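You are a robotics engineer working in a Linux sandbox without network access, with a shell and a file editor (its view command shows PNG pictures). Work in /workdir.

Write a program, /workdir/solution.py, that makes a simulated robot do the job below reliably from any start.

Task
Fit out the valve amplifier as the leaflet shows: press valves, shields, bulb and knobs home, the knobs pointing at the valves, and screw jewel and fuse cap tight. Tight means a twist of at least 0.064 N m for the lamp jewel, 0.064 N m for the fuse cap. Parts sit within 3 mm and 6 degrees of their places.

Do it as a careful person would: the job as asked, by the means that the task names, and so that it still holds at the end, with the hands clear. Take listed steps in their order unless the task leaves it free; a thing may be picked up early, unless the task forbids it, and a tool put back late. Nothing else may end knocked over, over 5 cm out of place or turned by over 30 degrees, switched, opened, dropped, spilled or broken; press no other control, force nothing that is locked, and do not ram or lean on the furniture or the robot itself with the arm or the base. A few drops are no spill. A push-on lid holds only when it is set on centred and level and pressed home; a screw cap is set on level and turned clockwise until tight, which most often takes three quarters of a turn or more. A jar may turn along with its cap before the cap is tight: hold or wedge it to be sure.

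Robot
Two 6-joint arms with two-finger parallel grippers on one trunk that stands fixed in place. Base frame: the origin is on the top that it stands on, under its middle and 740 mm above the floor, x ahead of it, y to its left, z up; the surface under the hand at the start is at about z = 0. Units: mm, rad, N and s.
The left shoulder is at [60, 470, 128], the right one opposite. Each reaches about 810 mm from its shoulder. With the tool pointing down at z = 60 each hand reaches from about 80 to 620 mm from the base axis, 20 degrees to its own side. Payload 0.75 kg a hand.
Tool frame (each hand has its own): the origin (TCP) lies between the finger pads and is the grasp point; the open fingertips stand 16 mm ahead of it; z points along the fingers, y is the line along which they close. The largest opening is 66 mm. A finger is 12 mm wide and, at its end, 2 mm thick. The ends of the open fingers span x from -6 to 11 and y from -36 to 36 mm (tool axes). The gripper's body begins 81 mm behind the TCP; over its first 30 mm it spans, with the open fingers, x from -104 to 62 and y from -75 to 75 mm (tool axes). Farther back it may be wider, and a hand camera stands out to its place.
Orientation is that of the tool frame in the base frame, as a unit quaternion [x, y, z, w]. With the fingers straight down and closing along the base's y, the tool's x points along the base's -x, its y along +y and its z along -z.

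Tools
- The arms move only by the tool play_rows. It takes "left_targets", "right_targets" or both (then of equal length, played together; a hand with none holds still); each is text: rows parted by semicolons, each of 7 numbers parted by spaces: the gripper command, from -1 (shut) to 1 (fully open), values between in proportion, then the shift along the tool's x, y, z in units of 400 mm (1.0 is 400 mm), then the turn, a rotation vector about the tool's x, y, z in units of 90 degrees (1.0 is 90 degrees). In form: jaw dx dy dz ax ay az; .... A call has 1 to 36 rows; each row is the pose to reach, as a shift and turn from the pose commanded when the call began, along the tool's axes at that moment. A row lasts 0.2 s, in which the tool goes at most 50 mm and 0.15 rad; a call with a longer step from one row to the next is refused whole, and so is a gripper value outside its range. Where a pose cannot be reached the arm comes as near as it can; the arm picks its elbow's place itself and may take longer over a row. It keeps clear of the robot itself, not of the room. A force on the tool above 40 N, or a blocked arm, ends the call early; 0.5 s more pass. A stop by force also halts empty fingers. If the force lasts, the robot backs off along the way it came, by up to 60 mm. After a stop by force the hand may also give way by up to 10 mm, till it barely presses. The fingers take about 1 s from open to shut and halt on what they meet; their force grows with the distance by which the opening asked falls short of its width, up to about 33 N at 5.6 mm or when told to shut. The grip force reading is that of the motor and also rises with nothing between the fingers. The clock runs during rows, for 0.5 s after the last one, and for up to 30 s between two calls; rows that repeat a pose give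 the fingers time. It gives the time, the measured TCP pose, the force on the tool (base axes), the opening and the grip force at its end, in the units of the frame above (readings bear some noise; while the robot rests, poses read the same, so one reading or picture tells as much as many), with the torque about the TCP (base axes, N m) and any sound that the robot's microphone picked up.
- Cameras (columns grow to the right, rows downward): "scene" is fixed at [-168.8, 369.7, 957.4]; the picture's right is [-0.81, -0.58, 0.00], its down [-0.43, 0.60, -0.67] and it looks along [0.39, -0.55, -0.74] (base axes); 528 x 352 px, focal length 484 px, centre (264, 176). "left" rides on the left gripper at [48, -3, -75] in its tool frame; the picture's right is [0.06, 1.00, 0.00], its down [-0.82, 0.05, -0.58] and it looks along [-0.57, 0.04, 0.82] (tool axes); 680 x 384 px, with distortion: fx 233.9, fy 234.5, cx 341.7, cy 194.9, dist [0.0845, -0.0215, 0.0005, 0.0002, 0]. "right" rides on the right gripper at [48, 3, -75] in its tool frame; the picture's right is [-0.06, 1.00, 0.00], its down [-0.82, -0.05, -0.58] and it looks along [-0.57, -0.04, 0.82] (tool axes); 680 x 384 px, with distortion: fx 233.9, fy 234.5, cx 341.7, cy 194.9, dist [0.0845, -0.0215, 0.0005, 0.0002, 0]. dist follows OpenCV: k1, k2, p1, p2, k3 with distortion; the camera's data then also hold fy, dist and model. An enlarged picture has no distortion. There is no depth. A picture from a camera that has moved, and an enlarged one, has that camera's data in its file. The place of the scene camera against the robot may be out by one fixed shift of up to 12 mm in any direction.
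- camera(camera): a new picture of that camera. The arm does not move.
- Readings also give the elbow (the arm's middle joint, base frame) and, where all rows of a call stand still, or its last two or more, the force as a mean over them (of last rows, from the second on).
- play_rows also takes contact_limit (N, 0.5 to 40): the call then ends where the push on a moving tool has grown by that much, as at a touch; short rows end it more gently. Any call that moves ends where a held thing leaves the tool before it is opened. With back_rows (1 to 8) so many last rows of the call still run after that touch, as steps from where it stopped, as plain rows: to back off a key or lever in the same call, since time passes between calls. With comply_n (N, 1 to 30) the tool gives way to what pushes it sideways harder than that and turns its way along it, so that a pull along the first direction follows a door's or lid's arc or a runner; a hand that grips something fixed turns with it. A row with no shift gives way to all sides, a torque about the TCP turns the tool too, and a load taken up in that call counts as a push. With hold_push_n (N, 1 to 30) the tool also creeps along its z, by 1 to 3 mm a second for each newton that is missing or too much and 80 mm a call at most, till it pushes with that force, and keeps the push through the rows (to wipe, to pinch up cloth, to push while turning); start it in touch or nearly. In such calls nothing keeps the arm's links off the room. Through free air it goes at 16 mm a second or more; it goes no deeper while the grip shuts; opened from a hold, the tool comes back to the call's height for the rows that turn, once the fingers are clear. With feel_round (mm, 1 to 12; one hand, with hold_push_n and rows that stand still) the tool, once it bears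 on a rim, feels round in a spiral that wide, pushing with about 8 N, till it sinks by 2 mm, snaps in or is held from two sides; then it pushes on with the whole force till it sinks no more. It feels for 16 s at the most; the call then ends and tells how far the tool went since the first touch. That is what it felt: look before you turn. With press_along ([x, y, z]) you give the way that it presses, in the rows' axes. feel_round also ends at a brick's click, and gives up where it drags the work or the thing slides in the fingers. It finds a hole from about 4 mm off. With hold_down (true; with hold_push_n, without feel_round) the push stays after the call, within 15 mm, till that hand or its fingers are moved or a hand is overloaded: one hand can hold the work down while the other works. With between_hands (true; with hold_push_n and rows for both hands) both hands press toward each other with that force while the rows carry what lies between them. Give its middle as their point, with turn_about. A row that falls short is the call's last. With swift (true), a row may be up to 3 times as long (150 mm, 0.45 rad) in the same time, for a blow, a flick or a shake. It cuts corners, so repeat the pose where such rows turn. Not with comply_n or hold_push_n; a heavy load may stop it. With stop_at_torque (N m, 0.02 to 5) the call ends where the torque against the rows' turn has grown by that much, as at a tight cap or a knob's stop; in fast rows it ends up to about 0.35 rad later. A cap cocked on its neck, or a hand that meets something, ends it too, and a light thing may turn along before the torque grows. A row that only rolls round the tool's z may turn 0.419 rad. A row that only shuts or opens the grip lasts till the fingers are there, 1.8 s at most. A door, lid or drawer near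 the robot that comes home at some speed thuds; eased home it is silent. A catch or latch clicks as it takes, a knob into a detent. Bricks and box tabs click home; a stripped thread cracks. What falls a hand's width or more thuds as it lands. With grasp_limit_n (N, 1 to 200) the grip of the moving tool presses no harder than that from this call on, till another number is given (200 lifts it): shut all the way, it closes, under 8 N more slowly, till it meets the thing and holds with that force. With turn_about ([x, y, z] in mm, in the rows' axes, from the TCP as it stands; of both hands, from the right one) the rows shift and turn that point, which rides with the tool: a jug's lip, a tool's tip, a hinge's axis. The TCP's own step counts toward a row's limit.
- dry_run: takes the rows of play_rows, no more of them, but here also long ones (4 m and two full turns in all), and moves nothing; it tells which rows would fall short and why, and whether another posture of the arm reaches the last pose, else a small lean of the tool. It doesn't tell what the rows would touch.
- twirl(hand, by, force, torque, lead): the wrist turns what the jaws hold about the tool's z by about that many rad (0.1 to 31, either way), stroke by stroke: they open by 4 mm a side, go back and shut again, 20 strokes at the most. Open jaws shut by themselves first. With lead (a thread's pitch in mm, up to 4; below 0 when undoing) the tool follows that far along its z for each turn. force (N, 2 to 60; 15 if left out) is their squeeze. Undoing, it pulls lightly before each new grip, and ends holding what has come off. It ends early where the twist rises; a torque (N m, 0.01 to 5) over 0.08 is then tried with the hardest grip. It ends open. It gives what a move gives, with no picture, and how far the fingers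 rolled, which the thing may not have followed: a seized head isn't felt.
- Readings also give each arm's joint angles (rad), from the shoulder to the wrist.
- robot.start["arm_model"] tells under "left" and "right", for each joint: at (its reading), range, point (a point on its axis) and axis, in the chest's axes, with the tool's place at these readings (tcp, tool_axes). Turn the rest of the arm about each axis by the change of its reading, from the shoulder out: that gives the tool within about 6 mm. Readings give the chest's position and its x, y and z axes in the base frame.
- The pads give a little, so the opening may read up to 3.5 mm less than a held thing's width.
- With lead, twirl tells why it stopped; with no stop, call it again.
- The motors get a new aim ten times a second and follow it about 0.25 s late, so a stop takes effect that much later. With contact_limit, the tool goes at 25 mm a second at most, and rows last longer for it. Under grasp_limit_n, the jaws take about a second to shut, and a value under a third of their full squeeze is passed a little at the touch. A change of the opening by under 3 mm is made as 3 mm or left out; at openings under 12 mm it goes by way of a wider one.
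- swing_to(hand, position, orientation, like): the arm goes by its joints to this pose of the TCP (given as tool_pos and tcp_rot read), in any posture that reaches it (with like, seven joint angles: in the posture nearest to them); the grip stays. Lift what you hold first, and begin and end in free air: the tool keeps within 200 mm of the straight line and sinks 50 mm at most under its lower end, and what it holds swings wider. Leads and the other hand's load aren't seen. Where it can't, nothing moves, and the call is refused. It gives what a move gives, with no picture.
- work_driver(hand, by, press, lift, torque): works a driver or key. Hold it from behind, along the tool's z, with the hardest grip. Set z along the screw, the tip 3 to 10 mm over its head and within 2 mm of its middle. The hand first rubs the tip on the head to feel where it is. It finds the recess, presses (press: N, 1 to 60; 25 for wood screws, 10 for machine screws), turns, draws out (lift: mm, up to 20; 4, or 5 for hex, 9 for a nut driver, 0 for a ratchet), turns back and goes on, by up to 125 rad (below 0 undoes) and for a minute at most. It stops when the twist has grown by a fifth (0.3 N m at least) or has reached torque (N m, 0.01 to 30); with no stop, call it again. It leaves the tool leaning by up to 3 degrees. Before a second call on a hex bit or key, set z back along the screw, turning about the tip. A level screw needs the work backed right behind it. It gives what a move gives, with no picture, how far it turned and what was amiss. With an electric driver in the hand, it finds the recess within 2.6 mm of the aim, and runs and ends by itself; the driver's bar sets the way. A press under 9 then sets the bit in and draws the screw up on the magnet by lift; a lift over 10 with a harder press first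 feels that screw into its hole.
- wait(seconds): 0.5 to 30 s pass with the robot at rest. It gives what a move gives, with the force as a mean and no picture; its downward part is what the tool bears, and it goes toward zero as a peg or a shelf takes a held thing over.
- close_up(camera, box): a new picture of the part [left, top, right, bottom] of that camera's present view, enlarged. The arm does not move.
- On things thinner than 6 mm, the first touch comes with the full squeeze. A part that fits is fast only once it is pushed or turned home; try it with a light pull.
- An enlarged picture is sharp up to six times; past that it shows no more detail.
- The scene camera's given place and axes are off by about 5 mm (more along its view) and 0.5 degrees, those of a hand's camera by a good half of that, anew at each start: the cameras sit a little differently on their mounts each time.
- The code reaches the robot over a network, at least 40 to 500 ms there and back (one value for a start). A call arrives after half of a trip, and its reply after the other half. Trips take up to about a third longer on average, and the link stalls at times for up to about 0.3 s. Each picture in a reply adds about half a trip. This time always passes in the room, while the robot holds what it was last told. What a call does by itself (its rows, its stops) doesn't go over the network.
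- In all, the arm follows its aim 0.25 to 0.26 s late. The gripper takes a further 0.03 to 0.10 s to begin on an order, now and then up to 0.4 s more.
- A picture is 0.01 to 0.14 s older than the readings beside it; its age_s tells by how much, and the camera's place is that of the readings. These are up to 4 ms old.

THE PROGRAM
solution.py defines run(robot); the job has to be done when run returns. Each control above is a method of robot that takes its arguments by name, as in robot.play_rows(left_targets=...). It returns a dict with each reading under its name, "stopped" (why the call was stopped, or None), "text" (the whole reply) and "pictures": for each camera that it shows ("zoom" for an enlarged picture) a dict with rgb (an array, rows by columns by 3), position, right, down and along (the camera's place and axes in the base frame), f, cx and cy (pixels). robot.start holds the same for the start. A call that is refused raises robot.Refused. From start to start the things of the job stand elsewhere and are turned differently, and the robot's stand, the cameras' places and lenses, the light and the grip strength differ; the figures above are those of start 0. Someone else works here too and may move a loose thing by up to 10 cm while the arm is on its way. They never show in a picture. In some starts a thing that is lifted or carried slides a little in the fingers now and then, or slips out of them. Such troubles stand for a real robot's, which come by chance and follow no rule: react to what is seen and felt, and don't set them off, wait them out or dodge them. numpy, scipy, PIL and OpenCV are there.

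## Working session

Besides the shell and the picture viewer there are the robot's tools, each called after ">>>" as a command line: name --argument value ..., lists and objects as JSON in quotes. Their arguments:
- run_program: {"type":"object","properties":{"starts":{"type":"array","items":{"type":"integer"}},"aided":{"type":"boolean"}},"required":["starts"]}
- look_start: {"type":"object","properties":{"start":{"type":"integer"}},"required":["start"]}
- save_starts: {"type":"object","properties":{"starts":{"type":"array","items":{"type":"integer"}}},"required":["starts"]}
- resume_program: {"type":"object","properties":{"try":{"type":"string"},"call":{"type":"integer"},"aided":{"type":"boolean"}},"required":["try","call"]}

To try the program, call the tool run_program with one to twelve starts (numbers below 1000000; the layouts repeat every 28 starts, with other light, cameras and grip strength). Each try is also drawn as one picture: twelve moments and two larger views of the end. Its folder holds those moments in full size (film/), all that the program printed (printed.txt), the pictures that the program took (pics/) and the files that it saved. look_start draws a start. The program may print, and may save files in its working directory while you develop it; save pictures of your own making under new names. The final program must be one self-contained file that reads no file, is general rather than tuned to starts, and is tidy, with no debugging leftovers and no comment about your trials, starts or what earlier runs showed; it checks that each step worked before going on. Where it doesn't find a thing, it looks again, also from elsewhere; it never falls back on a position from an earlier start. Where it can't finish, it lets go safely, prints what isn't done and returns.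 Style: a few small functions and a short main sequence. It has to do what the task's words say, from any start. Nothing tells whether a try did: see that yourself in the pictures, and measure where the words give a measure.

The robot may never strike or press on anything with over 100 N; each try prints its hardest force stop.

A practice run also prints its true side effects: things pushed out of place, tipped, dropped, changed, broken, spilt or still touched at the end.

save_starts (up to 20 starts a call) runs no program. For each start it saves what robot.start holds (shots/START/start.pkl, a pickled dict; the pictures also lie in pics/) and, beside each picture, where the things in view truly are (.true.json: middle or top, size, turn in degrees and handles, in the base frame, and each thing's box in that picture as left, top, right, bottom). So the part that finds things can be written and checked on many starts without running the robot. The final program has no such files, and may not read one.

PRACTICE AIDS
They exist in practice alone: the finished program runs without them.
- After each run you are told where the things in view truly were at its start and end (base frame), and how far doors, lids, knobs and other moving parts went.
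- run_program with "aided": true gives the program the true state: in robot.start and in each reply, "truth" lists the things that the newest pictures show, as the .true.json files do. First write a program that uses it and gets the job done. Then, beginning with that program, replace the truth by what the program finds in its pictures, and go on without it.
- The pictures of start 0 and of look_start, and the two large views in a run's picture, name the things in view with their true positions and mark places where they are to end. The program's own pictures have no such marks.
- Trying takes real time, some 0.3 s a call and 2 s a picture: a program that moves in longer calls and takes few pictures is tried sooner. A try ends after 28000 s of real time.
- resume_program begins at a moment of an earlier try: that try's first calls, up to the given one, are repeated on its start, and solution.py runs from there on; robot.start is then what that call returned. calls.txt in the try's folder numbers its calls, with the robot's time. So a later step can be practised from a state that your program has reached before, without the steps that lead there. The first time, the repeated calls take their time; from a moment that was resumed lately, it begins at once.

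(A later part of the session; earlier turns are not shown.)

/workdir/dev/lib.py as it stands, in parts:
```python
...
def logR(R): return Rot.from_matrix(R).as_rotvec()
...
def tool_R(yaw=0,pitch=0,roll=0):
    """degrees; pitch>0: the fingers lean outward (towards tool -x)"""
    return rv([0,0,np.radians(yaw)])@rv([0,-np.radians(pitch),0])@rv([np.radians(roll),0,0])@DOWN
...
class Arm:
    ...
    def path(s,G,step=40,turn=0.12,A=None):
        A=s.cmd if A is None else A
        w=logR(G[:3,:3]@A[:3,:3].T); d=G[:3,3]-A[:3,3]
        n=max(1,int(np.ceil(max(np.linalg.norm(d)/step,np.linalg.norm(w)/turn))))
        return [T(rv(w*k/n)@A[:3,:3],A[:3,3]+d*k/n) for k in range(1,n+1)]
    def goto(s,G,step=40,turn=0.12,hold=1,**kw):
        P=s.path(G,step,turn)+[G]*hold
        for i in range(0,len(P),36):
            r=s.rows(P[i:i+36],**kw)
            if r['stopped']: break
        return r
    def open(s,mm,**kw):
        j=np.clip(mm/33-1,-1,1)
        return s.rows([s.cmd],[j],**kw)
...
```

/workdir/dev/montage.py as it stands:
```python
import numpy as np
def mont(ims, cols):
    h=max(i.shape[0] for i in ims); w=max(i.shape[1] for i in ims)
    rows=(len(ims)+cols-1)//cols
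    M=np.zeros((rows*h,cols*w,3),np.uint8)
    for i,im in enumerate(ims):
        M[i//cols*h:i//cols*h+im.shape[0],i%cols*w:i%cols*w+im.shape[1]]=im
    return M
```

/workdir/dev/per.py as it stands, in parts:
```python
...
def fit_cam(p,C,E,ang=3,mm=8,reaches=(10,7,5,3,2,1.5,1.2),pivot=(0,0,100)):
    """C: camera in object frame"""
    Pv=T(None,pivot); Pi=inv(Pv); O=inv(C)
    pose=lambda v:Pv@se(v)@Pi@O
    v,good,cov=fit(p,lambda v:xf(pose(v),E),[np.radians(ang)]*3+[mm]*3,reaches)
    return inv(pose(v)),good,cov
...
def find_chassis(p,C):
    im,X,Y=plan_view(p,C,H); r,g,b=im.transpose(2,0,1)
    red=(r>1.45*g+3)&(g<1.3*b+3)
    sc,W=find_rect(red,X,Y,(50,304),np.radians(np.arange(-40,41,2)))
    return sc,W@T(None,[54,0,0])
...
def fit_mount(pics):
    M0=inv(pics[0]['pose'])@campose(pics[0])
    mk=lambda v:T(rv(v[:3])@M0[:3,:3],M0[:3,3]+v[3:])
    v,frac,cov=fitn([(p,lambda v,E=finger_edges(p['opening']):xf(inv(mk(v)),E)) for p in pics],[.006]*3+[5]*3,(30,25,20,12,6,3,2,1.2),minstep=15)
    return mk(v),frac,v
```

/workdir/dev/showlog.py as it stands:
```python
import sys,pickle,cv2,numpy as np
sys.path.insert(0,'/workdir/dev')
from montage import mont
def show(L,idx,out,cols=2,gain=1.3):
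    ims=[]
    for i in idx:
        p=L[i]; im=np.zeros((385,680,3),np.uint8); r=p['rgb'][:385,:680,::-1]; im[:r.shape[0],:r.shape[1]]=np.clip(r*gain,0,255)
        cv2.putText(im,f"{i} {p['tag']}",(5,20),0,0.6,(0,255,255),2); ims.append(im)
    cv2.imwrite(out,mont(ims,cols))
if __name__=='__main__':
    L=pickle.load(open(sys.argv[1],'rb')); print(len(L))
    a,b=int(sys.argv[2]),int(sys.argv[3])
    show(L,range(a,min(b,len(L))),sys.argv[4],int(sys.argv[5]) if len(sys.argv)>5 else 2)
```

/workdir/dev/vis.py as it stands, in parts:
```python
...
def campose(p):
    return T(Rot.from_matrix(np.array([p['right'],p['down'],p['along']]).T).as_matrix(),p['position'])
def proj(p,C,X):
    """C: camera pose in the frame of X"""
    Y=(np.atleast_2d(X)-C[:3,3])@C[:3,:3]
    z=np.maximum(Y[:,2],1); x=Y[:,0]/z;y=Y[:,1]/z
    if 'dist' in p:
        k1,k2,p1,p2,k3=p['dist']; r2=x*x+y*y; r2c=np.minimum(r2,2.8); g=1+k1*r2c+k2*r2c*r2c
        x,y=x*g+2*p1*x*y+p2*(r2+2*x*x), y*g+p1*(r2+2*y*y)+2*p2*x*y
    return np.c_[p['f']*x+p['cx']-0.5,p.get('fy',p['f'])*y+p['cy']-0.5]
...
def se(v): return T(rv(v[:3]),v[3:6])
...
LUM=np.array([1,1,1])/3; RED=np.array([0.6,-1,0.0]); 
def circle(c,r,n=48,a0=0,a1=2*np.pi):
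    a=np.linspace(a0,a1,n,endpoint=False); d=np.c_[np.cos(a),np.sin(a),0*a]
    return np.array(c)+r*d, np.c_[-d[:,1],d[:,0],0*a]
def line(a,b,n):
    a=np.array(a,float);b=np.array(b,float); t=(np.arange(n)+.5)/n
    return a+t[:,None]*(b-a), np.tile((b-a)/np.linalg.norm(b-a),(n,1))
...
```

```bash
cd /workdir/dev; cat > cal.py <<'E'
from per import *
import per
SOCK_Y=(126,80,34,-18,-70,-124); SHAFT_Y=(128,84,40,-4,-48)
def chassis_edges2():
    F=[]
    def add(xt,w): F.append((xt[0],xt[1],np.tile(w,(len(xt[0]),1))))
    for k,y in enumerate(SOCK_Y):
        big=k>2
        add(circle([0,y,15.4 if big else 9.4],16.05 if big else 10.65,40),LUM)
        add(circle([0,y,.8],20.15 if big else 15.6,16,np.pi/2,3*np.pi/2),np.array([-1.5,-1.5,3]))
    c=[[-29.1,-151.7,0],[-29.1,151.7,0],[-78.8,151.7,0],[-78.8,-151.7,0]]
    for k in range(4): add(line(c[k],c[(k+1)%4],[100,20][k%2]),RED)
    for y in SHAFT_Y:
        add(circle([-56.1,y,12.5],3,8,-np.pi/2,np.pi/2),np.array([.5,.7,-1]))
        add(line([-36,y+.4,0],[-31,y+.4,0],5),-LUM)
        add(line([-31,y-.4,0],[-36,y-.4,0],5),-LUM)
    add(circle([-56.1,-91,11],9.6,24),LUM)
    return [np.concatenate(x) for x in zip(*F)]
CH=chassis_edges2()
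TOOL=T(None,[0,-.3,-1.2])
class World:
    def __init__(s,kin,mount,chassis):
        s.kin=kin; s.M0=s.M=mount; s.W0=s.W=chassis; s.v=np.zeros(16); s.dq=np.zeros(6); s.sights=[]
    def tool(s,q): return s.kin.fk(q+s.dq)@TOOL
    def cam(s,p): return s.tool(p['qi'])@s.M
    def joints(s,G,q): 
        q,e=s.kin.ik(G@inv(TOOL),q+s.dq); return q-s.dq,e
    def set(s,v):
        s.v=v; s.W=s.W0@se(np.r_[0,0,v[:4]]); s.dq=v[4:10]; s.M=s.M0@se(v[10:])
    def add(s,p,ang,mm,E=None,reaches=(10,7,5,3,2,1.5,1.2)):
        C,good,cov=fit_cam(p,inv(s.W)@s.cam(p),CH if E is None else E,ang,mm,reaches)
        Pv=T(None,(0,0,100))
        if good.sum()<60: return good.sum()
        info=np.linalg.cholesky(inv(cov*2+np.diag([.0008]*3+[.15]*3)**2)).T
        s.sights.append((p['qi'],C,info)); s.solve(); return good.sum()
    def solve(s):
        sg=np.array([.1,20,20,10,.002,.01,.01,.05,.03,.05,.003,.003,.003,.3,.3,.3]); Pv=T(None,(0,0,100)); Pi=inv(Pv)
        def res(u):
            s.set(u*sg); R=[u]
            for q,C,info in s.sights:
                D=Pi@inv(s.tool(q)@s.M)@s.W@C@Pv
                R.append(info@np.r_[logR(D[:3,:3]),D[:3,3]])
            return np.concatenate(R)
        f=least_squares(res,s.v/sg,loss='soft_l1',f_scale=2,max_nfev=8,diff_step=None); res(f.x); s.res=f.fun[16:].reshape(-1,6)
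class Hand(Arm):
    def take(s,r):
        super().take(r); s.qi=s.kin.ik(s.pose,s.q)[0]
    def pic(s,*a,**k):
        p=super().pic(*a,**k); p['qi']=s.qi.copy(); return p
    def swing(s,G):
        r=s.r.swing_to(hand='right',position=[float(x) for x in G[:3,3]],orientation=[float(x) for x in Rot.from_matrix(G[:3,:3]).as_quat()]); s.take(r); s.cmd=G.copy(); return r
    def save(s,name='log.pkl'):
        pickle.dump([{k:v for k,v in p.items() if k!='im'} for p in s.log],open(name,'wb'))
def calibrate(a):
    a.swing(T(tool_R(-50,35),[260,-520,300])); P=[a.pic(tag='wall')]
    for o in (22,44): a.open(o); P.append(a.pic(tag='wall'))
    M,frac,_=fit_mount(P); a.open(66)
    a.goto(T(tool_R(0,0),[330,-240,330])); p=a.pic(tag='B')
    sc,W=find_chassis(p,p['pose']@M); W[2,3]=51
    w=World(a.kin,inv(TOOL)@TOOL@M,W); n=[w.add(p,4,10,reaches=(14,10,7,5,3,2,1.5,1.2))]
    for yaw,pitch,x,y,z in ((-45,0,-25,-70,150),(0,30,-150,-60,130),(60,25,-80,-40,130),(80,0,-20,30,150),(10,0,-30,70,110),(0,0,-30,-60,110)):
        a.goto(T(tool_R(yaw,pitch),W[:3,3]+[x,y,z])); p=a.pic(tag='cal'); n.append(w.add(p,*((3,8) if len(n)<4 else (1,3))))
    print('mount',round(frac,2),'edges',np.array(n),'dq',np.degrees(w.dq),'W',w.W[:3,3],np.degrees(logR(w.W[:3,:3])[2]).round(2),'res',np.abs(w.res).max(1))
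    return w
E
cat > ../solution.py <<'E'
import sys; sys.path.insert(0,'/workdir/dev')
from cal import *
def band(a,q):
    M,J=a.kin.fk(q,True); r=-J[2,1]/100
    return np.array([-2,2,1,-3,-4,-3.5])*1e-3,np.array([2,-8.6+8.8*r,18,3.5,3,4])*1e-3
def run(robot):
    a=Hand(robot); w=calibrate(a); a.save(); pickle.dump(w,open('w.pkl','wb'))
    rng=np.random.default_rng(1); out=[]
    for k in range(12):
        G=T(tool_R(rng.uniform(-20,40),rng.choice([0,0,25])),w.W[:3,3]+[rng.uniform(-70,0),rng.uniform(-130,130),110])
        a.goto(T(None,[0,0,30])@G,hold=0)
        qg,_=w.joints(G,a.qi); qc=a.kin.ik(a.cmd,a.qi)[0]; lo,hi=band(a,qg)
        last=np.zeros(6)
        for it in range(8):
            e=qg-a.qi; lag=a.qi-qc; d=np.sign(e)*(np.abs(e)>np.array([.5,.5,.5,1.5,1.5,3])*1e-3)
            mid=(lo+hi)/2; edge=mid+.8*(np.where(e>0,lo,hi)-mid)
            new=np.where(d==last,qc+e,qg-edge); qc=np.where(d!=0,new,qc); last=np.where(d!=0,d,last)
            a.goto(a.kin.fk(qc),step=15,hold=0)
            out.append((k,it,qg,qc,a.qi.copy(),a.q.copy(),w.tool(a.qi)[:3,3]-G[:3,3]))
    pickle.dump(out,open('servo.pkl','wb'))
E
```

```text
(no output)
```

>>> run_program --starts '[0,9]'

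```text
start 0: the program ran to its end; ended at 122 s after 129 calls; force stops 0; side effects: none; picture: runs/007_start0/film.png
truly, at the start (base frame, mm): glass fuse middle [365.0, -450.0, 24.0], turned -72.0 degrees; small valve middle [212.0, -6.0, 43.0], turned -86.0 degrees; valve shield middle [277.0, -535.0, 40.0], turned -72.0 degrees; small valve middle [297.0, 0.0, 43.0], turned -86.0 degrees; valve shield middle [353.0, -511.0, 40.0], turned -72.0 degrees; small valve middle [382.0, 6.0, 43.0], turned -86.0 degrees; valve shield middle [429.0, -486.0, 40.0], turned -72.0 degrees; power valve middle [209.0, 48.0, 49.0], turned -86.0 degrees; power valve middle [293.0, 54.0, 49.0], turned -86.0 degrees; rectifier valve middle [378.0, 60.0, 57.0], turned -86.0 degrees; pilot bulb middle [251.0, -487.0, 21.0], turned -72.0 degrees; lamp jewel middle [308.0, -469.0, 20.0], turned -72.0 degrees; fuse cap middle [422.0, -431.0, 17.0], turned -72.0 degrees; pointer knob middle [166.0, -122.0, 8.0], turned -55.0 degrees; pointer knob middle [279.0, -182.0, 8.0], turned -154.0 degrees; pointer knob middle [184.0, -200.0, 8.0], turned -115.0 degrees
truly, at the end (base frame, mm): glass fuse middle [365.0, -450.0, 24.0], turned -72.0 degrees; small valve middle [212.0, -6.0, 43.0], turned -86.0 degrees; valve shield middle [277.0, -535.0, 40.0], turned -72.0 degrees; small valve middle [297.0, 0.0, 43.0], turned -86.0 degrees; valve shield middle [353.0, -511.0, 40.0], turned -72.0 degrees; small valve middle [382.0, 6.0, 43.0], turned -86.0 degrees; valve shield middle [429.0, -486.0, 40.0], turned -72.0 degrees; power valve middle [209.0, 48.0, 49.0], turned -86.0 degrees; power valve middle [293.0, 54.0, 49.0], turned -86.0 degrees; rectifier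 valve middle [378.0, 60.0, 57.0], turned -86.0 degrees; lamp jewel middle [308.0, -469.0, 20.0], turned -72.0 degrees; fuse cap middle [422.0, -431.0, 17.0], turned -72.0 degrees; pointer knob middle [166.0, -122.0, 8.0], turned -55.0 degrees; pointer knob middle [279.0, -182.0, 8.0], turned -154.0 degrees; pointer knob middle [184.0, -200.0, 8.0], turned -115.0 degrees; pointer knob middle [244.0, -266.0, 8.0], turned -53.0 degrees
mount 1.0 edges [626 333 568 449 334 521 568] dq [-0.   -0.2   0.04 -0.4   1.14 -3.19] W [ 374.74 -210.71   52.21] 0.03 res [1.19 0.7  1.39 0.84 0.74 1.15 2.17]

start 9: the program ran to its end; ended at 127 s after 129 calls; force stops 0; side effects: none; picture: runs/007_start9/film.png
truly, at the start (base frame, mm): glass fuse middle [320.0, -409.0, 24.0], turned -100.0 degrees; small valve middle [218.0, 7.0, 43.0], turned -101.0 degrees; valve shield middle [202.0, -442.0, 40.0], turned -100.0 degrees; small valve middle [302.0, -9.0, 43.0], turned -101.0 degrees; valve shield middle [281.0, -457.0, 40.0], turned -100.0 degrees; small valve middle [385.0, -25.0, 43.0], turned -101.0 degrees; valve shield middle [360.0, -471.0, 40.0], turned -100.0 degrees; power valve middle [229.0, 60.0, 49.0], turned -101.0 degrees; power valve middle [312.0, 44.0, 49.0], turned -101.0 degrees; rectifier valve middle [396.0, 28.0, 57.0], turned -101.0 degrees; lamp jewel middle [261.0, -398.0, 20.0], turned -100.0 degrees; fuse cap middle [379.0, -420.0, 17.0], turned -100.0 degrees; pointer knob middle [162.0, -117.0, 8.0], turned -43.0 degrees; pointer knob middle [255.0, -155.0, 8.0], turned -138.0 degrees; pointer knob middle [196.0, -209.0, 8.0], turned -82.0 degrees; pointer knob middle [244.0, -254.0, 8.0], turned 0.0 degrees
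truly, at the end (base frame, mm): glass fuse middle [320.0, -409.0, 24.0], turned -100.0 degrees; small valve middle [218.0, 7.0, 43.0], turned -101.0 degrees; valve shield middle [202.0, -442.0, 40.0], turned -100.0 degrees; small valve middle [302.0, -9.0, 43.0], turned -101.0 degrees; valve shield middle [281.0, -457.0, 40.0], turned -100.0 degrees; small valve middle [385.0, -25.0, 43.0], turned -101.0 degrees; valve shield middle [360.0, -471.0, 40.0], turned -100.0 degrees; power valve middle [229.0, 60.0, 49.0], turned -101.0 degrees; power valve middle [312.0, 44.0, 49.0], turned -101.0 degrees; rectifier valve middle [396.0, 28.0, 57.0], turned -101.0 degrees; lamp jewel middle [261.0, -398.0, 20.0], turned -100.0 degrees; fuse cap middle [379.0, -420.0, 17.0], turned -100.0 degrees; pointer knob middle [162.0, -117.0, 8.0], turned -43.0 degrees; pointer knob middle [255.0, -155.0, 8.0], turned -138.0 degrees; pointer knob middle [196.0, -209.0, 8.0], turned -82.0 degrees; pointer knob middle [244.0, -254.0, 8.0], turned 0.0 degrees
mount 1.0 edges [593 310 535 426 319 523 510] dq [-0.   -0.34 -0.64  0.82  1.17 -0.25] W [ 376.56 -208.32   54.68] 0.04 res [0.97 0.58 1.47 2.06 1.75 3.25 2.  ]
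```

```bash
cd /workdir; python - <<'E'
import pickle,numpy as np
np.set_printoptions(precision=1,suppress=True,linewidth=170,formatter={'float':lambda x:'%5.1f'%x})
o=pickle.load(open('runs/007_start0/servo.pkl','rb'))
for k,it,qg,qc,qi,q,e in o[:40]:
    print(k,it,'err',(qi-qg)*1e3,'cmd',(qc-qg)*1e3,'tip',e)
for s in (0,9):
  o=pickle.load(open(f'runs/007_start{s}/servo.pkl','rb'))
  E=np.array([np.linalg.norm(x[-1][:2]) for x in o]).reshape(-1,8); print(E.mean(0),E.max(0))
E
```

```text
0 0 err [ -1.0  -0.2  -5.3   6.9   2.9  -7.4] cmd [  1.6  -4.9  -2.7  -2.9  -2.3   2.8] tip [ -0.2   0.8   1.3]
0 1 err [  0.5   0.7   3.7  -4.2  -3.9  13.5] cmd [  2.6  -4.9   2.6  -9.7  -5.2  10.2] tip [  0.3  -0.2  -1.1]
0 2 err [  2.6   1.5  -2.7  -3.0   2.1   2.9] cmd [  2.6 -28.4 -16.3   2.4   3.3  -3.2] tip [ -0.3   0.8   0.4]
0 3 err [  1.5   0.0  -2.0   3.2   0.1  -0.4] cmd [ -1.6 -29.9  -2.7   5.4  -2.3  -3.2] tip [ -0.8   1.0   0.4]
0 4 err [ -1.8  -1.1  -1.5   3.8  -0.2  -1.9] cmd [ -3.1 -29.9  -0.7  -2.9  -2.3  -3.2] tip [  0.3   0.1   0.7]
0 5 err [  0.0  -0.3   1.9  -3.6  -0.6  -2.7] cmd [  1.6  -4.9   0.7  -6.7  -2.3  -3.2] tip [  0.4  -0.5  -0.2]
0 6 err [  0.6  -1.3   4.2   1.9  -3.2  -1.3] cmd [  1.6  -4.9 -16.3   2.4  -2.3  -3.2] tip [ -0.8  -0.1  -0.9]
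0 7 err [  0.0  -1.0  -2.5   1.2   1.8  -3.7] cmd [ -1.6  -3.7 -20.5  -2.9   3.3  -3.2] tip [ -0.0   0.3   1.1]
1 0 err [  0.4   0.2  -3.2  -0.1   3.3   3.1] cmd [ -1.6 -25.3  -2.7  -2.9  -2.3   2.8] tip [  0.1   0.2   0.9]
1 1 err [ -0.2  -0.1  -0.2   0.4  -0.5  -2.6] cmd [ -1.6 -25.3   0.5  -2.9  -5.6  -3.2] tip [  0.1   0.1   0.1]
1 2 err [ -0.4  -0.3   0.4   0.4  -1.0  -2.5] cmd [ -1.6 -25.3   0.5  -2.9  -5.6  -3.2] tip [  0.1   0.0  -0.0]
1 3 err [ -0.5  -0.5   0.8   0.4  -1.1  -2.6] cmd [ -1.6 -25.3   0.5  -2.9  -5.6  -3.2] tip [  0.1  -0.1  -0.0]
1 4 err [ -0.7  -1.5   2.5  -0.0  -8.7  -3.0] cmd [ -1.6  -4.8 -16.3  -2.9  -5.6  -3.2] tip [  0.5   0.8   0.1]
1 5 err [  1.3   0.5  -0.9  -1.5  -2.8  -1.9] cmd [  1.6  -3.3 -18.8  -2.9   3.3  -3.2] tip [  0.1   1.0   0.3]
1 6 err [ -1.4  -0.5   1.0   0.8  -2.6  -7.3] cmd [ -1.6  -3.3  -2.7  -2.9   6.1  -3.2] tip [  0.4  -0.1  -0.1]
1 7 err [ -0.9   4.7  -3.4   2.0  11.5  -1.9] cmd [  1.6  -3.3 -16.3  -2.9   8.7   2.8] tip [ -0.2  -1.4  -1.4]
2 0 err [ -0.0   1.2  -7.1   1.1   6.2   0.3] cmd [ -1.6  -4.6  -2.7   2.4  -2.3   2.8] tip [  0.2   0.6   1.6]
2 1 err [  0.6   1.2   3.4  -0.1  -2.7   5.0] cmd [ -1.6 -25.1   4.4   2.4  -8.5   2.8] tip [ -0.3  -0.1  -1.5]
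2 2 err [ -3.0  -0.7   2.4   4.1  -1.6  -7.3] cmd [ -2.2 -26.3 -16.3   2.4   3.3  -3.2] tip [  0.2  -0.5  -0.4]
2 3 err [ -1.7   1.2  -2.6  -1.7   2.2  -4.9] cmd [  1.6  -4.6 -18.7  -2.9   4.9   2.8] tip [  1.0  -0.4   0.3]
2 4 err [  0.9  -0.2  -0.7  -0.5   0.0   3.5] cmd [  3.3 -25.1  -2.7   2.4  -2.3   7.6] tip [ -0.1   0.3   0.3]
2 5 err [  2.3  -0.5  -0.4  -3.4   0.3   3.4] cmd [ -1.6 -25.1  -2.0   2.4  -2.3  -3.2] tip [ -0.2   0.2   0.3]
2 6 err [ -0.8  -0.8   0.9   4.1   0.0  -5.0] cmd [ -3.9 -25.1  -2.0   5.7  -2.3  -6.7] tip [ -0.5   0.1   0.1]
2 7 err [ -0.9   0.0  -0.4  -0.4  -0.5  -4.3] cmd [  1.6  -4.6 -16.3  -2.9  -2.3   2.8] tip [  0.5  -0.1   0.1]
3 0 err [ -1.0  -1.6   2.1   2.6  -2.1   0.2] cmd [ -1.6  -4.7  -2.7   2.4  -2.3   2.8] tip [ -0.2  -0.0   0.1]
3 1 err [  0.2  -0.2   4.5  -1.7  -4.4   2.0] cmd [  1.6  -3.2 -16.3  -2.9   3.3   2.8] tip [  0.1  -0.3  -1.2]
3 2 err [  2.6   0.2  -0.8  -1.7   0.5   4.4] cmd [  1.6  -3.2 -20.8   2.4   7.7   2.8] tip [ -0.5   0.6   0.2]
3 3 err [  2.2   1.6  -1.3  -0.1   3.7   3.7] cmd [ -1.6  -3.2  -2.7   4.1   7.7  -3.2] tip [ -0.9   0.3  -0.3]
3 4 err [  2.1   1.3   0.2  -0.2  -0.3  -2.4] cmd [ -3.8 -26.7  -1.4   4.1  -2.3  -7.0] tip [ -0.6   0.6  -0.6]
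3 5 err [ -1.6   0.8   1.3   1.2  -2.3  -4.2] cmd [ -5.8 -28.0  -1.4   4.1  -2.3  -7.0] tip [  0.4  -0.1  -0.7]
3 6 err [ -1.4   0.7  -2.9   5.6   3.3  -2.7] cmd [  1.6 -28.9 -16.3   4.1   3.3   2.8] tip [ -0.4   0.4   0.6]
3 7 err [  1.2   0.1  -1.3   2.6  -0.4   0.4] cmd [  3.0 -29.6  -2.7  -2.9  -2.3   2.8] tip [ -0.5   1.0   0.4]
4 0 err [  1.0   1.0  -5.3   0.4   5.7  -1.9] cmd [ -1.6 -20.2  -2.7   2.4  -2.3   2.8] tip [ -0.1   0.5   1.2]
4 1 err [  0.3   0.1  -2.4   1.8  -0.5  -1.0] cmd [ -2.6 -21.2   2.6   2.4  -8.0   2.8] tip [  0.2   0.8   0.7]
4 2 err [ -1.1  -0.4   3.7   0.4  -4.6  -2.1] cmd [ -2.6 -21.2   5.0  -2.9  -8.0   2.8] tip [  0.1  -0.3  -0.9]
4 3 err [  0.5  -0.3   0.9  -2.6  -4.7   2.2] cmd [  1.6 -21.2 -16.3  -2.9   3.3   2.8] tip [  0.7   0.2  -0.1]
4 4 err [  0.1  -0.4  -0.1   0.4   2.0   1.2] cmd [  1.6 -21.2 -17.2   2.4   8.0   2.8] tip [ -0.4  -0.2   0.2]
4 5 err [ -0.0  -0.3  -3.6   1.8  -1.7   0.6] cmd [  1.6 -21.2 -17.2   2.4  -2.3   2.8] tip [  0.7   1.1   1.2]
4 6 err [  0.9   0.4  -2.4   0.3   0.6   1.9] cmd [  1.6 -21.2  -2.7  -2.9   3.3   2.8] tip [  0.1   0.6   0.6]
4 7 err [ -0.4  -0.5   0.7   0.4  -1.6   0.6] cmd [ -1.6 -21.2  -0.3  -2.9   3.3   2.8] tip [  0.1   0.0  -0.0]
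[  0.6   0.5   0.5   0.7   0.6   0.5   0.6   0.6] [  1.4   1.0   0.8   1.3   1.0   1.3   0.8   1.4]
[  0.8   0.9   0.6   1.2   0.9   0.6   0.9   0.7] [  1.6   1.7   1.2   2.3   1.8   0.9   1.8   2.4]
```

```bash
cd /workdir; python - <<'E'
import pickle,numpy as np,sys
sys.path.insert(0,'dev')
from cal import *
np.set_printoptions(precision=1,suppress=True,linewidth=170,formatter={'float':lambda x:'%5.1f'%x})
o=pickle.load(open('runs/007_start0/servo.pkl','rb')); w=pickle.load(open('runs/007_start0/w.pkl','rb'))
for k,it,qg,qc,qi,q,e in o[:16]:
    D=inv(w.kin.fk(q))@w.kin.fk(qi)
    print(k,it,'qi-q',(qi-q)*1e3,'q-qg',(q-qg)*1e3,'D',D[:3,3],logR(D[:3,:3])*1e3)
print(np.std([(x[4]-x[5])*1e3 for x in o],0))
E
```

```text
0 0 qi-q [ -0.0   0.4   1.9  -0.4  -2.7   1.0] q-qg [ -1.0  -0.6  -7.2   7.3   5.6  -8.4] D [  0.3   0.0   0.7] [ -0.5  -0.2   0.0]
0 1 qi-q [  1.5  -0.7   1.0  -1.5  -0.5   2.9] q-qg [ -1.0   1.4   2.8  -2.7  -3.4  10.6] D [  0.3   0.2  -0.3] [ -0.3  -1.2   0.8]
0 2 qi-q [  1.7   0.2   1.5  -3.3   0.5   3.3] q-qg [  1.0   1.4  -4.2   0.3   1.6  -0.4] D [  0.5  -0.2   0.2] [  2.2  -1.4  -0.3]
0 3 qi-q [ -0.5  -1.3   2.3   0.9  -1.5   0.0] q-qg [  2.0   1.4  -4.2   2.3   1.6  -0.4] D [  0.2  -0.3   0.1] [ -0.7   0.6   0.6]
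0 4 qi-q [ -0.8  -0.4   2.8  -0.4  -1.8  -0.5] q-qg [ -1.0  -0.6  -4.2   4.3   1.6  -1.4] D [  0.2  -0.6   0.6] [  0.7   0.2  -0.8]
0 5 qi-q [  1.0   0.3   0.1  -0.8   0.9   0.6] q-qg [ -1.0  -0.6   1.8  -2.7  -1.4  -3.4] D [  0.3   0.1   0.0] [  1.0  -0.0  -0.8]
0 6 qi-q [ -0.4  -0.6   2.4  -2.4  -1.8   2.1] q-qg [  1.0  -0.6   1.8   4.3  -1.4  -3.4] D [ -0.1  -0.5   0.4] [  0.8  -1.7   0.7]
0 7 qi-q [ -1.0  -0.4   1.7  -1.0  -1.8   1.7] q-qg [  1.0  -0.6  -4.2   2.3   3.6  -5.4] D [ -0.2  -0.4   0.4] [  0.2  -0.8   1.6]
1 0 qi-q [  0.7  -0.4   1.0  -1.1   0.2   0.7] q-qg [ -0.3   0.6  -4.3   1.0   3.1   2.4] D [  0.2  -0.2   0.0] [  0.7  -0.6  -0.6]
1 1 qi-q [  0.1  -0.6   1.0  -0.5   1.4   0.0] q-qg [ -0.3   0.6  -1.3   1.0  -1.9  -2.6] D [  0.1  -0.5  -0.0] [  1.8   0.1  -0.4]
1 2 qi-q [ -0.0  -0.8  -0.3  -0.6   1.0   0.1] q-qg [ -0.3   0.6   0.7   1.0  -1.9  -2.6] D [ -0.3  -0.1  -0.4] [  0.1  -0.8   0.3]
1 3 qi-q [ -0.2   0.9   0.0  -0.6   0.8   0.0] q-qg [ -0.3  -1.4   0.7   1.0  -1.9  -2.6] D [  0.1  -0.2   0.4] [  1.8   0.1  -0.4]
1 4 qi-q [ -0.4  -0.0   1.8  -1.0  -1.7  -0.4] q-qg [ -0.3  -1.4   0.7   1.0  -6.9  -2.6] D [ -0.0  -0.3   0.5] [  0.2  -0.6  -1.0]
1 5 qi-q [ -0.4  -0.1   1.3  -0.4  -0.9  -0.3] q-qg [  1.7   0.6  -2.3  -1.0  -1.9  -1.6] D [  0.0  -0.3   0.4] [  0.5  -0.1  -0.6]
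1 6 qi-q [ -1.0  -1.0   2.3  -0.2  -1.6  -0.7] q-qg [ -0.3   0.6  -1.3   1.0  -0.9  -6.6] D [ -0.1  -0.5   0.3] [ -0.0  -0.1  -0.3]
1 7 qi-q [ -0.6   0.1  -1.2   1.0   1.5  -2.3] q-qg [ -0.3   4.6  -2.3   1.0  10.1   0.4] D [ -0.2  -0.1  -0.1] [  0.6   0.8  -0.9]
[  0.7   0.9   1.2   1.2   1.2   1.4]
```

```bash
cd /workdir; cat > solution.py <<'E'
import sys; sys.path.insert(0,'/workdir/dev')
from cal import *
def run(robot):
    a=Hand(robot); G=T(tool_R(0,0),[330,-240,160]); a.swing(G); out={}
    U=T(None,[0,0,25])@G
    for name,step,hold in (('fast',25,0),('slow',3,0),('hold',25,3)):
        R=[]
        for k in range(10):
            a.goto(U,hold=0); a.goto(G,step=step,hold=hold); R.append(a.qi.copy())
        out[name]=np.array(R)
    R=[]
    for k in range(20):
        a.goto(T(None,[0,0,-.2*k-.2])@G,hold=0); R.append(a.qi.copy())
    out['tiny']=np.array(R)
    R=[]
    for k in range(10):
        a.goto(a.cmd,hold=0); R.append(a.qi.copy())
    out['none']=np.array(R)
    R=[]
    for k in range(10):
        a.goto(U,hold=0); a.swing(G); R.append(a.qi.copy())
    out['swing']=np.array(R)
    pickle.dump((out,a.kin,a.kin.ik(G,a.q)[0]),open('rep.pkl','wb'))
    # press on the table
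    out=[]
    for pos,pitch in (([250,-320,60],0),([470,-330,60],0)):
        if pos[0]>400: break
        G=T(tool_R(0,pitch),pos); a.goto(T(None,[0,0,100])@G); a.goto(G); a.open(0)
        for k in range(30):
            r=a.goto(T(None,[0,0,-30-1.5*k])@G,hold=2); out.append((a.cmd.copy(),a.pose.copy(),a.qi.copy(),a.force.copy(),a.torque.copy()))
            if r['stopped']: print(r['text']); break
        a.goto(T(None,[0,0,100])@G)
    pickle.dump(out,open('press.pkl','wb'))
E
```

```text
(no output)
```

>>> run_program --starts '[0]'

```text
start 0: the program ran to its end; ended at 135 s after 130 calls; force stops 1, the hardest at 48 N; side effects: none; picture: runs/008_start0/film.png
truly, at the start (base frame, mm): glass fuse middle [365.0, -450.0, 24.0], turned -72.0 degrees; small valve middle [212.0, -6.0, 43.0], turned -86.0 degrees; valve shield middle [277.0, -535.0, 40.0], turned -72.0 degrees; small valve middle [297.0, 0.0, 43.0], turned -86.0 degrees; valve shield middle [353.0, -511.0, 40.0], turned -72.0 degrees; small valve middle [382.0, 6.0, 43.0], turned -86.0 degrees; valve shield middle [429.0, -486.0, 40.0], turned -72.0 degrees; power valve middle [209.0, 48.0, 49.0], turned -86.0 degrees; power valve middle [293.0, 54.0, 49.0], turned -86.0 degrees; rectifier valve middle [378.0, 60.0, 57.0], turned -86.0 degrees; pilot bulb middle [251.0, -487.0, 21.0], turned -72.0 degrees; lamp jewel middle [308.0, -469.0, 20.0], turned -72.0 degrees; fuse cap middle [422.0, -431.0, 17.0], turned -72.0 degrees; pointer knob middle [166.0, -122.0, 8.0], turned -55.0 degrees; pointer knob middle [279.0, -182.0, 8.0], turned -154.0 degrees; pointer knob middle [184.0, -200.0, 8.0], turned -115.0 degrees
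truly, at the end (base frame, mm): small valve middle [212.0, -6.0, 43.0], turned -86.0 degrees; valve shield middle [277.0, -535.0, 40.0], turned -72.0 degrees; small valve middle [297.0, 0.0, 43.0], turned -86.0 degrees; valve shield middle [353.0, -511.0, 40.0], turned -72.0 degrees; small valve middle [382.0, 6.0, 43.0], turned -86.0 degrees; valve shield middle [429.0, -486.0, 40.0], turned -72.0 degrees; power valve middle [209.0, 48.0, 49.0], turned -86.0 degrees; power valve middle [293.0, 54.0, 49.0], turned -86.0 degrees; rectifier valve middle [378.0, 60.0, 57.0], turned -86.0 degrees; pilot bulb middle [251.0, -487.0, 21.0], turned -72.0 degrees; lamp jewel middle [308.0, -469.0, 20.0], turned -72.0 degrees; fuse cap middle [422.0, -431.0, 17.0], turned -72.0 degrees; pointer knob middle [166.0, -122.0, 8.0], turned -55.0 degrees; pointer knob middle [279.0, -182.0, 8.0], turned -154.0 degrees; pointer knob middle [184.0, -200.0, 8.0], turned -115.0 degrees; pointer knob middle [244.0, -266.0, 8.0], turned -53.0 degrees
STOPPED stopped in row 2 (right hand): the force on the tool passed its limit at 48 N (the readings are from after the stop); the commanded pose is now the measured one
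time_s: 133.6
left_tool_pos: [300.8, 470.2, 324.5]
left_tcp_rot: [-0.002, 1.0, 0.001, -0.006]
left_contact_force: [0.2, 0.5, 0.5]
left_torque: [0.0, -0.01, 0.0]
left_opening: 66.0
left_finger_force: 0.1
left_joint angles: [0.0, -0.333, 0.0, 1.588, -0.002, 1.899, 0.002]
left_elbow: [17.9, 469.9, 430.8]
right_tool_pos: [249.3, -321.9, 16.5]
right_tcp_rot: [0.0, 1.0, -0.004, -0.002]
right_contact_force: [-0.1, -1.2, 0.5]
right_torque: [-0.11, 0.08, 0.06]
right_opening: 0.0
right_finger_force: 0.1
right_joint angles: [0.667, -0.086, 0.0, 2.461, -0.003, 0.773, 0.668]
right_elbow: [86.0, -449.0, 432.0]
right joints allow a turn about the tool's z of: [2.269, -3.665]
chest position: [0.0, -0.0, 128.0]
chest axes: [[1.0, 0.0, 0.0], [0.0, 1.0, 0.0], [0.0, 0.0, 1.0]]
stops so far: 1, the hardest at 48 N
stopped in row 2 (right hand): the force on the tool passed its limit at 48 N (the readings are from after the stop); the commanded pose is now the measured one
```

```bash
cd /workdir; python - <<'E'
import pickle,numpy as np,sys
sys.path.insert(0,'dev')
from cal import *
np.set_printoptions(precision=1,suppress=True,linewidth=170,formatter={'float':lambda x:'%5.1f'%x})
out,kin,qg=pickle.load(open('runs/008_start0/rep.pkl','rb'))
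for k,R in out.items():
    P=np.array([kin.fk(q)[:3,3] for q in R])
    print(k,'mean',(R.mean(0)-qg)*1e3,'sd',R.std(0)*1e3,'pos sd',P.std(0).round(2))
for q in out['tiny']: print((q-qg)*1e3,kin.fk(q)[:3,3])
for q in out['none'][::3]: print((q-qg)*1e3,kin.fk(q)[:3,3])
for cmd,pose,qi,F,Tq in pickle.load(open('runs/008_start0/press.pkl','rb')):
    qc=kin.ik(cmd,qi)[0]; M,J=kin.fk(qi,True)
    print(cmd[2,3],pose[:3,3],'lag',(qi-qc)*1e3,'F',F,'tau',J[:3].T@F/1000+J[3:].T@Tq)
print(J)
E
```

```text
fast mean [  0.4   3.4  -1.1  -1.6   5.1  -1.2] sd [  0.7   1.2   2.2   0.9   1.3   0.9] pos sd [  0.4   0.3   0.6]
slow mean [  0.5   3.5   0.0  -1.6   3.9  -1.1] sd [  0.4   0.7   1.8   0.6   1.1   0.5] pos sd [  0.3   0.2   0.4]
hold mean [  0.5   4.1  -0.3  -1.2   3.7  -1.2] sd [  0.5   0.7   2.1   0.7   1.2   0.6] pos sd [  0.3   0.3   0.5]
tiny mean [  0.3   5.8   6.1  -1.0  -3.2  -1.4] sd [  0.5   0.9   3.9   0.6   4.6   0.6] pos sd [  0.2   0.1   1.4]
none mean [  0.5   7.8  14.4  -0.7 -13.7  -1.4] sd [  1.0   0.5   0.9   1.4   1.1   1.4] pos sd [  0.2   0.1   0.2]
swing mean [  0.5   5.6  -0.1  -1.7   4.0  -1.1] sd [  0.5   1.3   2.3   0.7   1.9   0.6] pos sd [  0.3   0.2   0.5]
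[ -0.3   4.5  -0.4  -0.7   4.3  -2.2] [329.7 -240.6 158.5]
[ -0.4   4.2   0.7  -0.7   3.5  -2.2] [329.6 -240.7 158.3]
[  0.3   5.8   0.9  -0.7   1.8  -1.5] [329.7 -240.3 157.7]
[  0.1   5.7   1.7  -0.7   1.1  -1.8] [329.7 -240.4 157.5]
[  0.3   5.5   2.2  -0.7   0.7  -1.6] [329.6 -240.4 157.4]
[  0.0   5.5   2.9  -0.7   0.0  -1.8] [329.6 -240.5 157.2]
[  0.6   4.9   4.3  -0.7  -0.8  -1.2] [329.3 -240.5 157.0]
[  0.4   4.8   4.8  -0.7  -1.2  -1.5] [329.3 -240.6 156.9]
[  0.4   4.9   5.3  -0.7  -1.8  -1.5] [329.3 -240.6 156.7]
[  0.4   5.1   5.8  -0.7  -2.5  -1.5] [329.3 -240.6 156.5]
[  0.7   6.4   5.2  -2.3  -1.9  -0.8] [329.5 -240.7 156.2]
[ -0.2   6.1   7.7  -0.7  -5.3  -2.0] [329.5 -240.7 155.6]
[ -0.0   5.9   8.3  -0.7  -5.7  -1.8] [329.4 -240.7 155.5]
[ -0.2   5.9   9.0  -0.7  -6.4  -2.1] [329.4 -240.8 155.3]
[ -0.0   5.7   9.6  -0.7  -6.8  -1.9] [329.3 -240.8 155.2]
[  0.7   7.5   8.7  -0.9  -5.0  -1.1] [329.1 -240.7 154.8]
[  1.2   7.0  10.1  -2.3  -7.3  -0.3] [329.2 -240.7 154.6]
[  1.4   6.8  10.6  -2.3  -7.7  -0.1] [329.1 -240.7 154.5]
[  1.4   7.0  11.1  -2.3  -8.3  -0.1] [329.1 -240.7 154.3]
[ -0.1   6.5  14.0  -0.5 -14.9  -2.0] [329.6 -240.5 153.6]
[ -0.8   7.6  13.1   0.8 -13.5  -3.0] [329.6 -240.5 153.5]
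[ -0.7   7.2  14.9   0.8 -15.0  -2.9] [329.4 -240.6 153.1]
[  1.6   8.3  14.3  -2.3 -12.9   0.1] [329.1 -240.6 152.9]
[  0.5   7.4  16.0  -0.7 -15.0  -1.3] [329.1 -240.7 152.7]
30.0 [250.4 -319.8  30.1] lag [  0.9   1.8  -2.5  -2.1   1.9   0.3] F [  0.6  -0.6   2.3] tau [ -0.2  -0.4  -0.4  -0.1   0.1   0.0]
28.5 [250.1 -319.9  28.1] lag [  1.4   2.3  -0.8  -2.1  -0.3   0.8] F [  0.9   0.7   2.0] tau [ -0.0  -0.5  -0.8   0.0  -0.1   0.0]
27.0 [249.8 -320.2  26.1] lag [  0.4   5.2  -1.6  -0.9   2.1  -1.0] F [ -0.4   0.9   2.5] tau [  0.2  -0.5  -0.5   0.2   0.1   0.0]
25.5 [250.0 -320.0  24.8] lag [  1.6   4.5  -1.8  -2.6   1.4   1.4] F [  0.6   0.3   2.1] tau [ -0.0  -0.4  -0.6  -0.0   0.0  -0.0]
24.0 [250.2 -320.2  23.5] lag [  0.4   4.0  -2.2  -2.6   2.2   0.2] F [  1.5   0.8   2.9] tau [ -0.1  -0.8  -1.2   0.0  -0.2   0.0]
22.5 [249.7 -320.0  22.4] lag [  2.3   2.0  -1.8  -2.6   3.8   2.2] F [  1.2   0.3   2.8] tau [ -0.1  -0.7  -0.9  -0.1  -0.1  -0.0]
21.0 [249.7 -320.2  20.5] lag [  1.4   1.2   1.0  -2.2  -1.0   1.0] F [  0.7   0.5   3.2] tau [ -0.0  -0.7  -0.9   0.0  -0.0  -0.0]
19.5 [249.5 -320.7  19.5] lag [ -0.7  -0.8   0.9  -0.5   2.7  -2.3] F [  0.4   0.0   3.1] tau [ -0.1  -0.6  -0.6  -0.0   0.1   0.0]
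18.0 [249.8 -320.4  18.0] lag [  0.8   1.2  -1.4  -2.7   4.2   0.7] F [  0.5   0.9   2.4] tau [  0.1  -0.5  -0.7   0.1  -0.0   0.0]
16.5 [250.0 -320.1  16.1] lag [  1.2   3.4  -2.1  -2.7   2.7   1.2] F [  1.8   0.8   4.3] tau [ -0.1  -1.1  -1.6  -0.1  -0.3   0.0]
15.0 [250.0 -320.1  16.0] lag [ -0.0  -1.6  -2.9  -0.5   7.3  -1.7] F [ -1.3   0.3  13.6] tau [  0.3  -3.0  -2.3   0.1   0.4  -0.0]
13.5 [250.0 -320.1  15.9] lag [  1.0  -6.9  -3.6  -2.3  11.7   0.6] F [ -3.8  -2.6  22.5] tau [  0.1  -4.7  -2.5   0.0   1.1   0.0]
12.0 [250.0 -320.1  15.9] lag [  1.0 -11.5  -5.4  -2.3  18.2   0.6] F [ -6.2  -4.1  28.7] tau [  0.1  -5.8  -2.6   0.1   1.8   0.0]
10.5 [250.0 -320.1  15.8] lag [  1.0 -15.9  -7.0  -2.3  24.2   0.6] F [ -7.0  -5.4  34.6] tau [ -0.0  -7.1  -3.2   0.0   2.1   0.0]
16.5 [249.3 -321.9  16.5] lag [  0.0   0.0   0.0   0.0   0.0   0.0] F [ -0.1  -1.2   0.5] tau [ -0.2   0.1   0.4  -0.2   0.3  -0.1]
[[-148.1 -87.6 -326.4 -87.0 -156.5   0.0]
 [189.1 -69.0 -257.2 109.5 -124.1  -0.2]
 [  0.0 -240.2 -206.7  -0.5   1.6   0.0]
 [  0.0  -0.6  -0.6   0.5  -0.6  -0.0]
 [  0.0   0.8   0.8   0.4   0.8  -0.0]
 [  1.0   0.0  -0.0  -0.7  -0.0  -1.0]]
```

```bash
cd /workdir; cat > dev/man.py <<'E'
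from cal import *
def up(h,G): return T(None,[0,0,h])@G
def pt(G,x): return G[:3,:3]@np.array(x,float)+G[:3,3]
class Man(Hand):
    w=None
    def true(s): return s.w.tool(s.qi)
    def aim(s,G):
        q,e=s.w.joints(G,s.qi)
        if e>1: print('UNREACHABLE',G[:3,3],e)
        return s.kin.fk(q)
    def move(s,G,step=40,**kw): 
        kw.setdefault('hold',0); return s.goto(s.aim(G),step,**kw)
    def travel(s,G,z=200):
        A=s.true(); 
        if A[2,3]<z-10: s.move(up(z-A[2,3],A))
        s.move(up(max(0,z-G[2,3]),G))
    def lower(s,G,heights,tip=(0,0,0),step=12):
        s.off=np.zeros(3)
        for h in heights:
            A=up(h,G); s.move(T(None,s.off)@A,step); e=pt(A,tip)-pt(s.true(),tip); s.off+=e*[.8,.8,.5]
        return e
    def tell(s,tag,tip=(0,0,0),frame=None):
        P=s.true() if frame is None else inv(frame)@s.true()
        print(tag,'tip',pt(P,tip),'F',s.force,'Tq',s.torque,'open',s.opening,s.grip,s.last['stopped'] or '',*[l for l in s.last['text'].split('\n') if not l.startswith(('left','right_','chest','time_s','right joints','stops so'))])
    def scene(s,X,half=40,tag=''):
        p=s.sp; uv=proj(p,campose(p),np.array(X,float))[0]
        return s.pic([uv[0]-half*1.5,uv[1]-half,uv[0]+half*1.5,uv[1]+half],tag,'scene')
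def begin(robot,state=None):
    a=Man(robot)
    if state:
        a.w,a.cmd,a.jaw,a.sp,a.extra=pickle.load(open(state,'rb'))
    return a
def checkpoint(a,name):
    pickle.dump((a.w,a.cmd,a.jaw,a.sp,getattr(a,'extra',None)),open(name,'wb'))
E
cat > solution.py <<'E'
import sys; sys.path.insert(0,'/workdir/dev')
from man import *
def run(robot):
    a=Man(robot); a.sp=robot.start['pictures']['scene']; a.w=w=calibrate(a); checkpoint(a,'cal.pkl')
    X=np.array([212,-6,0.]); R=tool_R(70,0)
    G=T(R,X+[0,0,52])@T(None,[-3,0,0]); a.open(40); a.travel(G); print(a.lower(G,(60,40))); a.pic(tag='above'); a.pic([250,40,430,142],'above')
    print(a.lower(G,(25,12,0))); a.pic(tag='at'); a.tell('at')
    a.open(0,grasp_limit_n=15); a.tell('shut'); a.pic(tag='shut'); H=inv(a.true())@T(None,X+[0,0,13]); a.scene(X+[0,0,60],30,'shut')
    a.move(up(30,G),8); a.tell('lift'); a.move(up(100,G)); a.pic(tag='lifted'); a.pic([250,40,430,200],'lifted')
    S=w.W@T(None,[0,34,9.4]); P=T(tool_R(30,0),[0,0,0]); P[:3,3]=S[:3,3]-P[:3,:3]@H[:3,3]; tip=H[:3,3]
    a.travel(P); print(a.lower(P,(30,18,10),tip)); a.pic(tag='hover');a.pic([250,20,430,180],'hover'); a.scene(S[:3,3]+[0,0,30],30,'hover')
    for h in (6,4,2,0,-2,-4,-6,-8,-10,-11,-12,-13,-14,-15,-16):
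        a.move(T(None,a.off)@up(h,P),3); a.tell(h,tip,S)
        if a.force[2]>28: break
    a.pic(tag='in');a.pic([250,20,430,180],'in'); a.scene(S[:3,3]+[0,0,30],30,'in')
    a.open(40); a.move(up(80,P)); a.pic(tag='done'); a.save()
E
```

```text
(no output)
```

>>> run_program --starts '[0]'

```text
start 0: the program ran to its end; ended at 62 s after 68 calls; force stops 0; side effects: none; picture: runs/009_start0/film.png
truly, at the start (base frame, mm): glass fuse middle [365.0, -450.0, 24.0], turned -72.0 degrees; small valve middle [212.0, -6.0, 43.0], turned -86.0 degrees; valve shield middle [277.0, -535.0, 40.0], turned -72.0 degrees; small valve middle [297.0, 0.0, 43.0], turned -86.0 degrees; valve shield middle [353.0, -511.0, 40.0], turned -72.0 degrees; small valve middle [382.0, 6.0, 43.0], turned -86.0 degrees; valve shield middle [429.0, -486.0, 40.0], turned -72.0 degrees; power valve middle [209.0, 48.0, 49.0], turned -86.0 degrees; power valve middle [293.0, 54.0, 49.0], turned -86.0 degrees; rectifier valve middle [378.0, 60.0, 57.0], turned -86.0 degrees; pilot bulb middle [251.0, -487.0, 21.0], turned -72.0 degrees; lamp jewel middle [308.0, -469.0, 20.0], turned -72.0 degrees; fuse cap middle [422.0, -431.0, 17.0], turned -72.0 degrees; pointer knob middle [166.0, -122.0, 8.0], turned -55.0 degrees; pointer knob middle [279.0, -182.0, 8.0], turned -154.0 degrees; pointer knob middle [184.0, -200.0, 8.0], turned -115.0 degrees
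truly, at the end (base frame, mm): small valve middle [387.0, -172.0, 85.0], turned -122.0 degrees; valve shield middle [277.0, -535.0, 40.0], turned -72.0 degrees; small valve middle [298.0, -3.0, 43.0], turned -85.0 degrees; valve shield middle [353.0, -511.0, 40.0], turned -72.0 degrees; small valve middle [383.0, 5.0, 43.0], turned -84.0 degrees; valve shield middle [429.0, -486.0, 40.0], turned -72.0 degrees; power valve middle [208.0, 43.0, 49.0], turned -85.0 degrees; power valve middle [293.0, 51.0, 49.0], turned -85.0 degrees; rectifier valve middle [377.0, 59.0, 57.0], turned -84.0 degrees; lamp jewel middle [308.0, -469.0, 20.0], turned -72.0 degrees; fuse cap middle [422.0, -431.0, 17.0], turned -72.0 degrees; pointer knob middle [166.0, -122.0, 8.0], turned -55.0 degrees; pointer knob middle [279.0, -182.0, 8.0], turned -154.0 degrees; pointer knob middle [184.0, -200.0, 8.0], turned -115.0 degrees; pointer knob middle [244.0, -266.0, 8.0], turned -53.0 degrees; pointer knob middle [161.0, -278.0, 8.0], turned -96.0 degrees
mount 1.0 edges [626 330 565 438 341 506 568] dq [-0.   -0.17  0.   -0.34  1.28 -3.24] W [ 374.17 -210.79   52.29] 0.08 res [1.16 0.63 1.   0.93 0.95 0.42 1.76]
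[ 0.59 -0.08  1.62]
[0.4  0.91 0.13]
at tip [212.63  -4.09  51.87] F [-0.1  1.3  1.1] Tq [-0.13  0.01 -0.01] open 39.9 0.0 
shut tip [211.93  -4.58  49.47] F [-1.7 -1.6  2.8] Tq [ 0.03 -0.07 -0.02] open 19.5 12.3 
lift tip [210.66  -9.07  60.21] F [-0.3  0.  -3.2] Tq [ 0.14 -0.06  0.02] open 19.5 12.4 
[-0.67 -0.54  0.26]
6 tip [0.37 0.16 4.94] F [ 0.9 -0.4  1.5] Tq [-0.1   0.1   0.05] open 19.5 12.3 
4 tip [0.47 0.06 3.14] F [1.1 1.3 2.5] Tq [-0.13  0.14 -0.01] open 19.5 12.4 
2 tip [0.28 0.27 1.14] F [1.4 0.2 2.6] Tq [-0.1   0.07  0.  ] open 19.5 12.6 
0 tip [ 0.38  0.57 -0.86] F [0.7 0.5 2. ] Tq [-0.15  0.11  0.01] open 19.5 12.7 
-2 tip [ 0.18  0.18 -2.46] F [0.4 0.4 3.8] Tq [-0.11  0.14 -0.02] open 19.5 12.4 
-4 tip [ 1.39 -0.11 -3.09] F [0.8 1.3 6.8] Tq [-0.12  0.11 -0.03] open 19.8 12.8 
-6 tip [ 1.47  0.1  -3.8 ] F [ 0.5 -0.6  9.9] Tq [-0.19  0.16  0.01] open 19.5 11.7 
-8 tip [ 1.47  0.1  -4.3 ] F [-0.1 -1.2 11.8] Tq [-0.21  0.2   0.  ] open 19.5 12.8 
-10 tip [ 1.69  0.21 -5.32] F [ 0.4 -2.2 13. ] Tq [-0.17  0.23 -0.01] open 19.5 12.9 
-11 tip [ 1.97  0.39 -5.53] F [-1.  -1.1 13.1] Tq [-0.2   0.2  -0.04] open 19.5 12.3 
-12 tip [ 2.24  0.5  -6.03] F [ 1.3 -0.6 13.5] Tq [-0.17  0.19 -0.01] open 19.5 12.2 
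-13 tip [ 2.69  0.79 -6.35] F [ 0.6 -0.6 14.2] Tq [-0.17  0.2   0.02] open 19.5 12.8 
-14 tip [ 3.53  1.12 -6.76] F [ 0.2  0.3 15.2] Tq [-0.16  0.2   0.06] open 19.5 12.6 
-15 tip [ 3.62  1.12 -6.86] F [ 0.8 -1.4 15.6] Tq [-0.16  0.21 -0.02] open 19.5 12.2 
-16 tip [ 4.    1.34 -7.27] F [-0.3 -1.9 15. ] Tq [-0.17  0.2  -0.02] open 19.5 12.5
```

```bash
cd /workdir; python dev/showlog.py runs/009_start0/log.pkl 8 30 view/a.png 3; python -c "
import cv2; im=cv2.imread('view/a.png'); cv2.imwrite('view/a.png',cv2.resize(im,None,fx=.8,fy=.8,interpolation=cv2.INTER_AREA))"
```

```text
24
```

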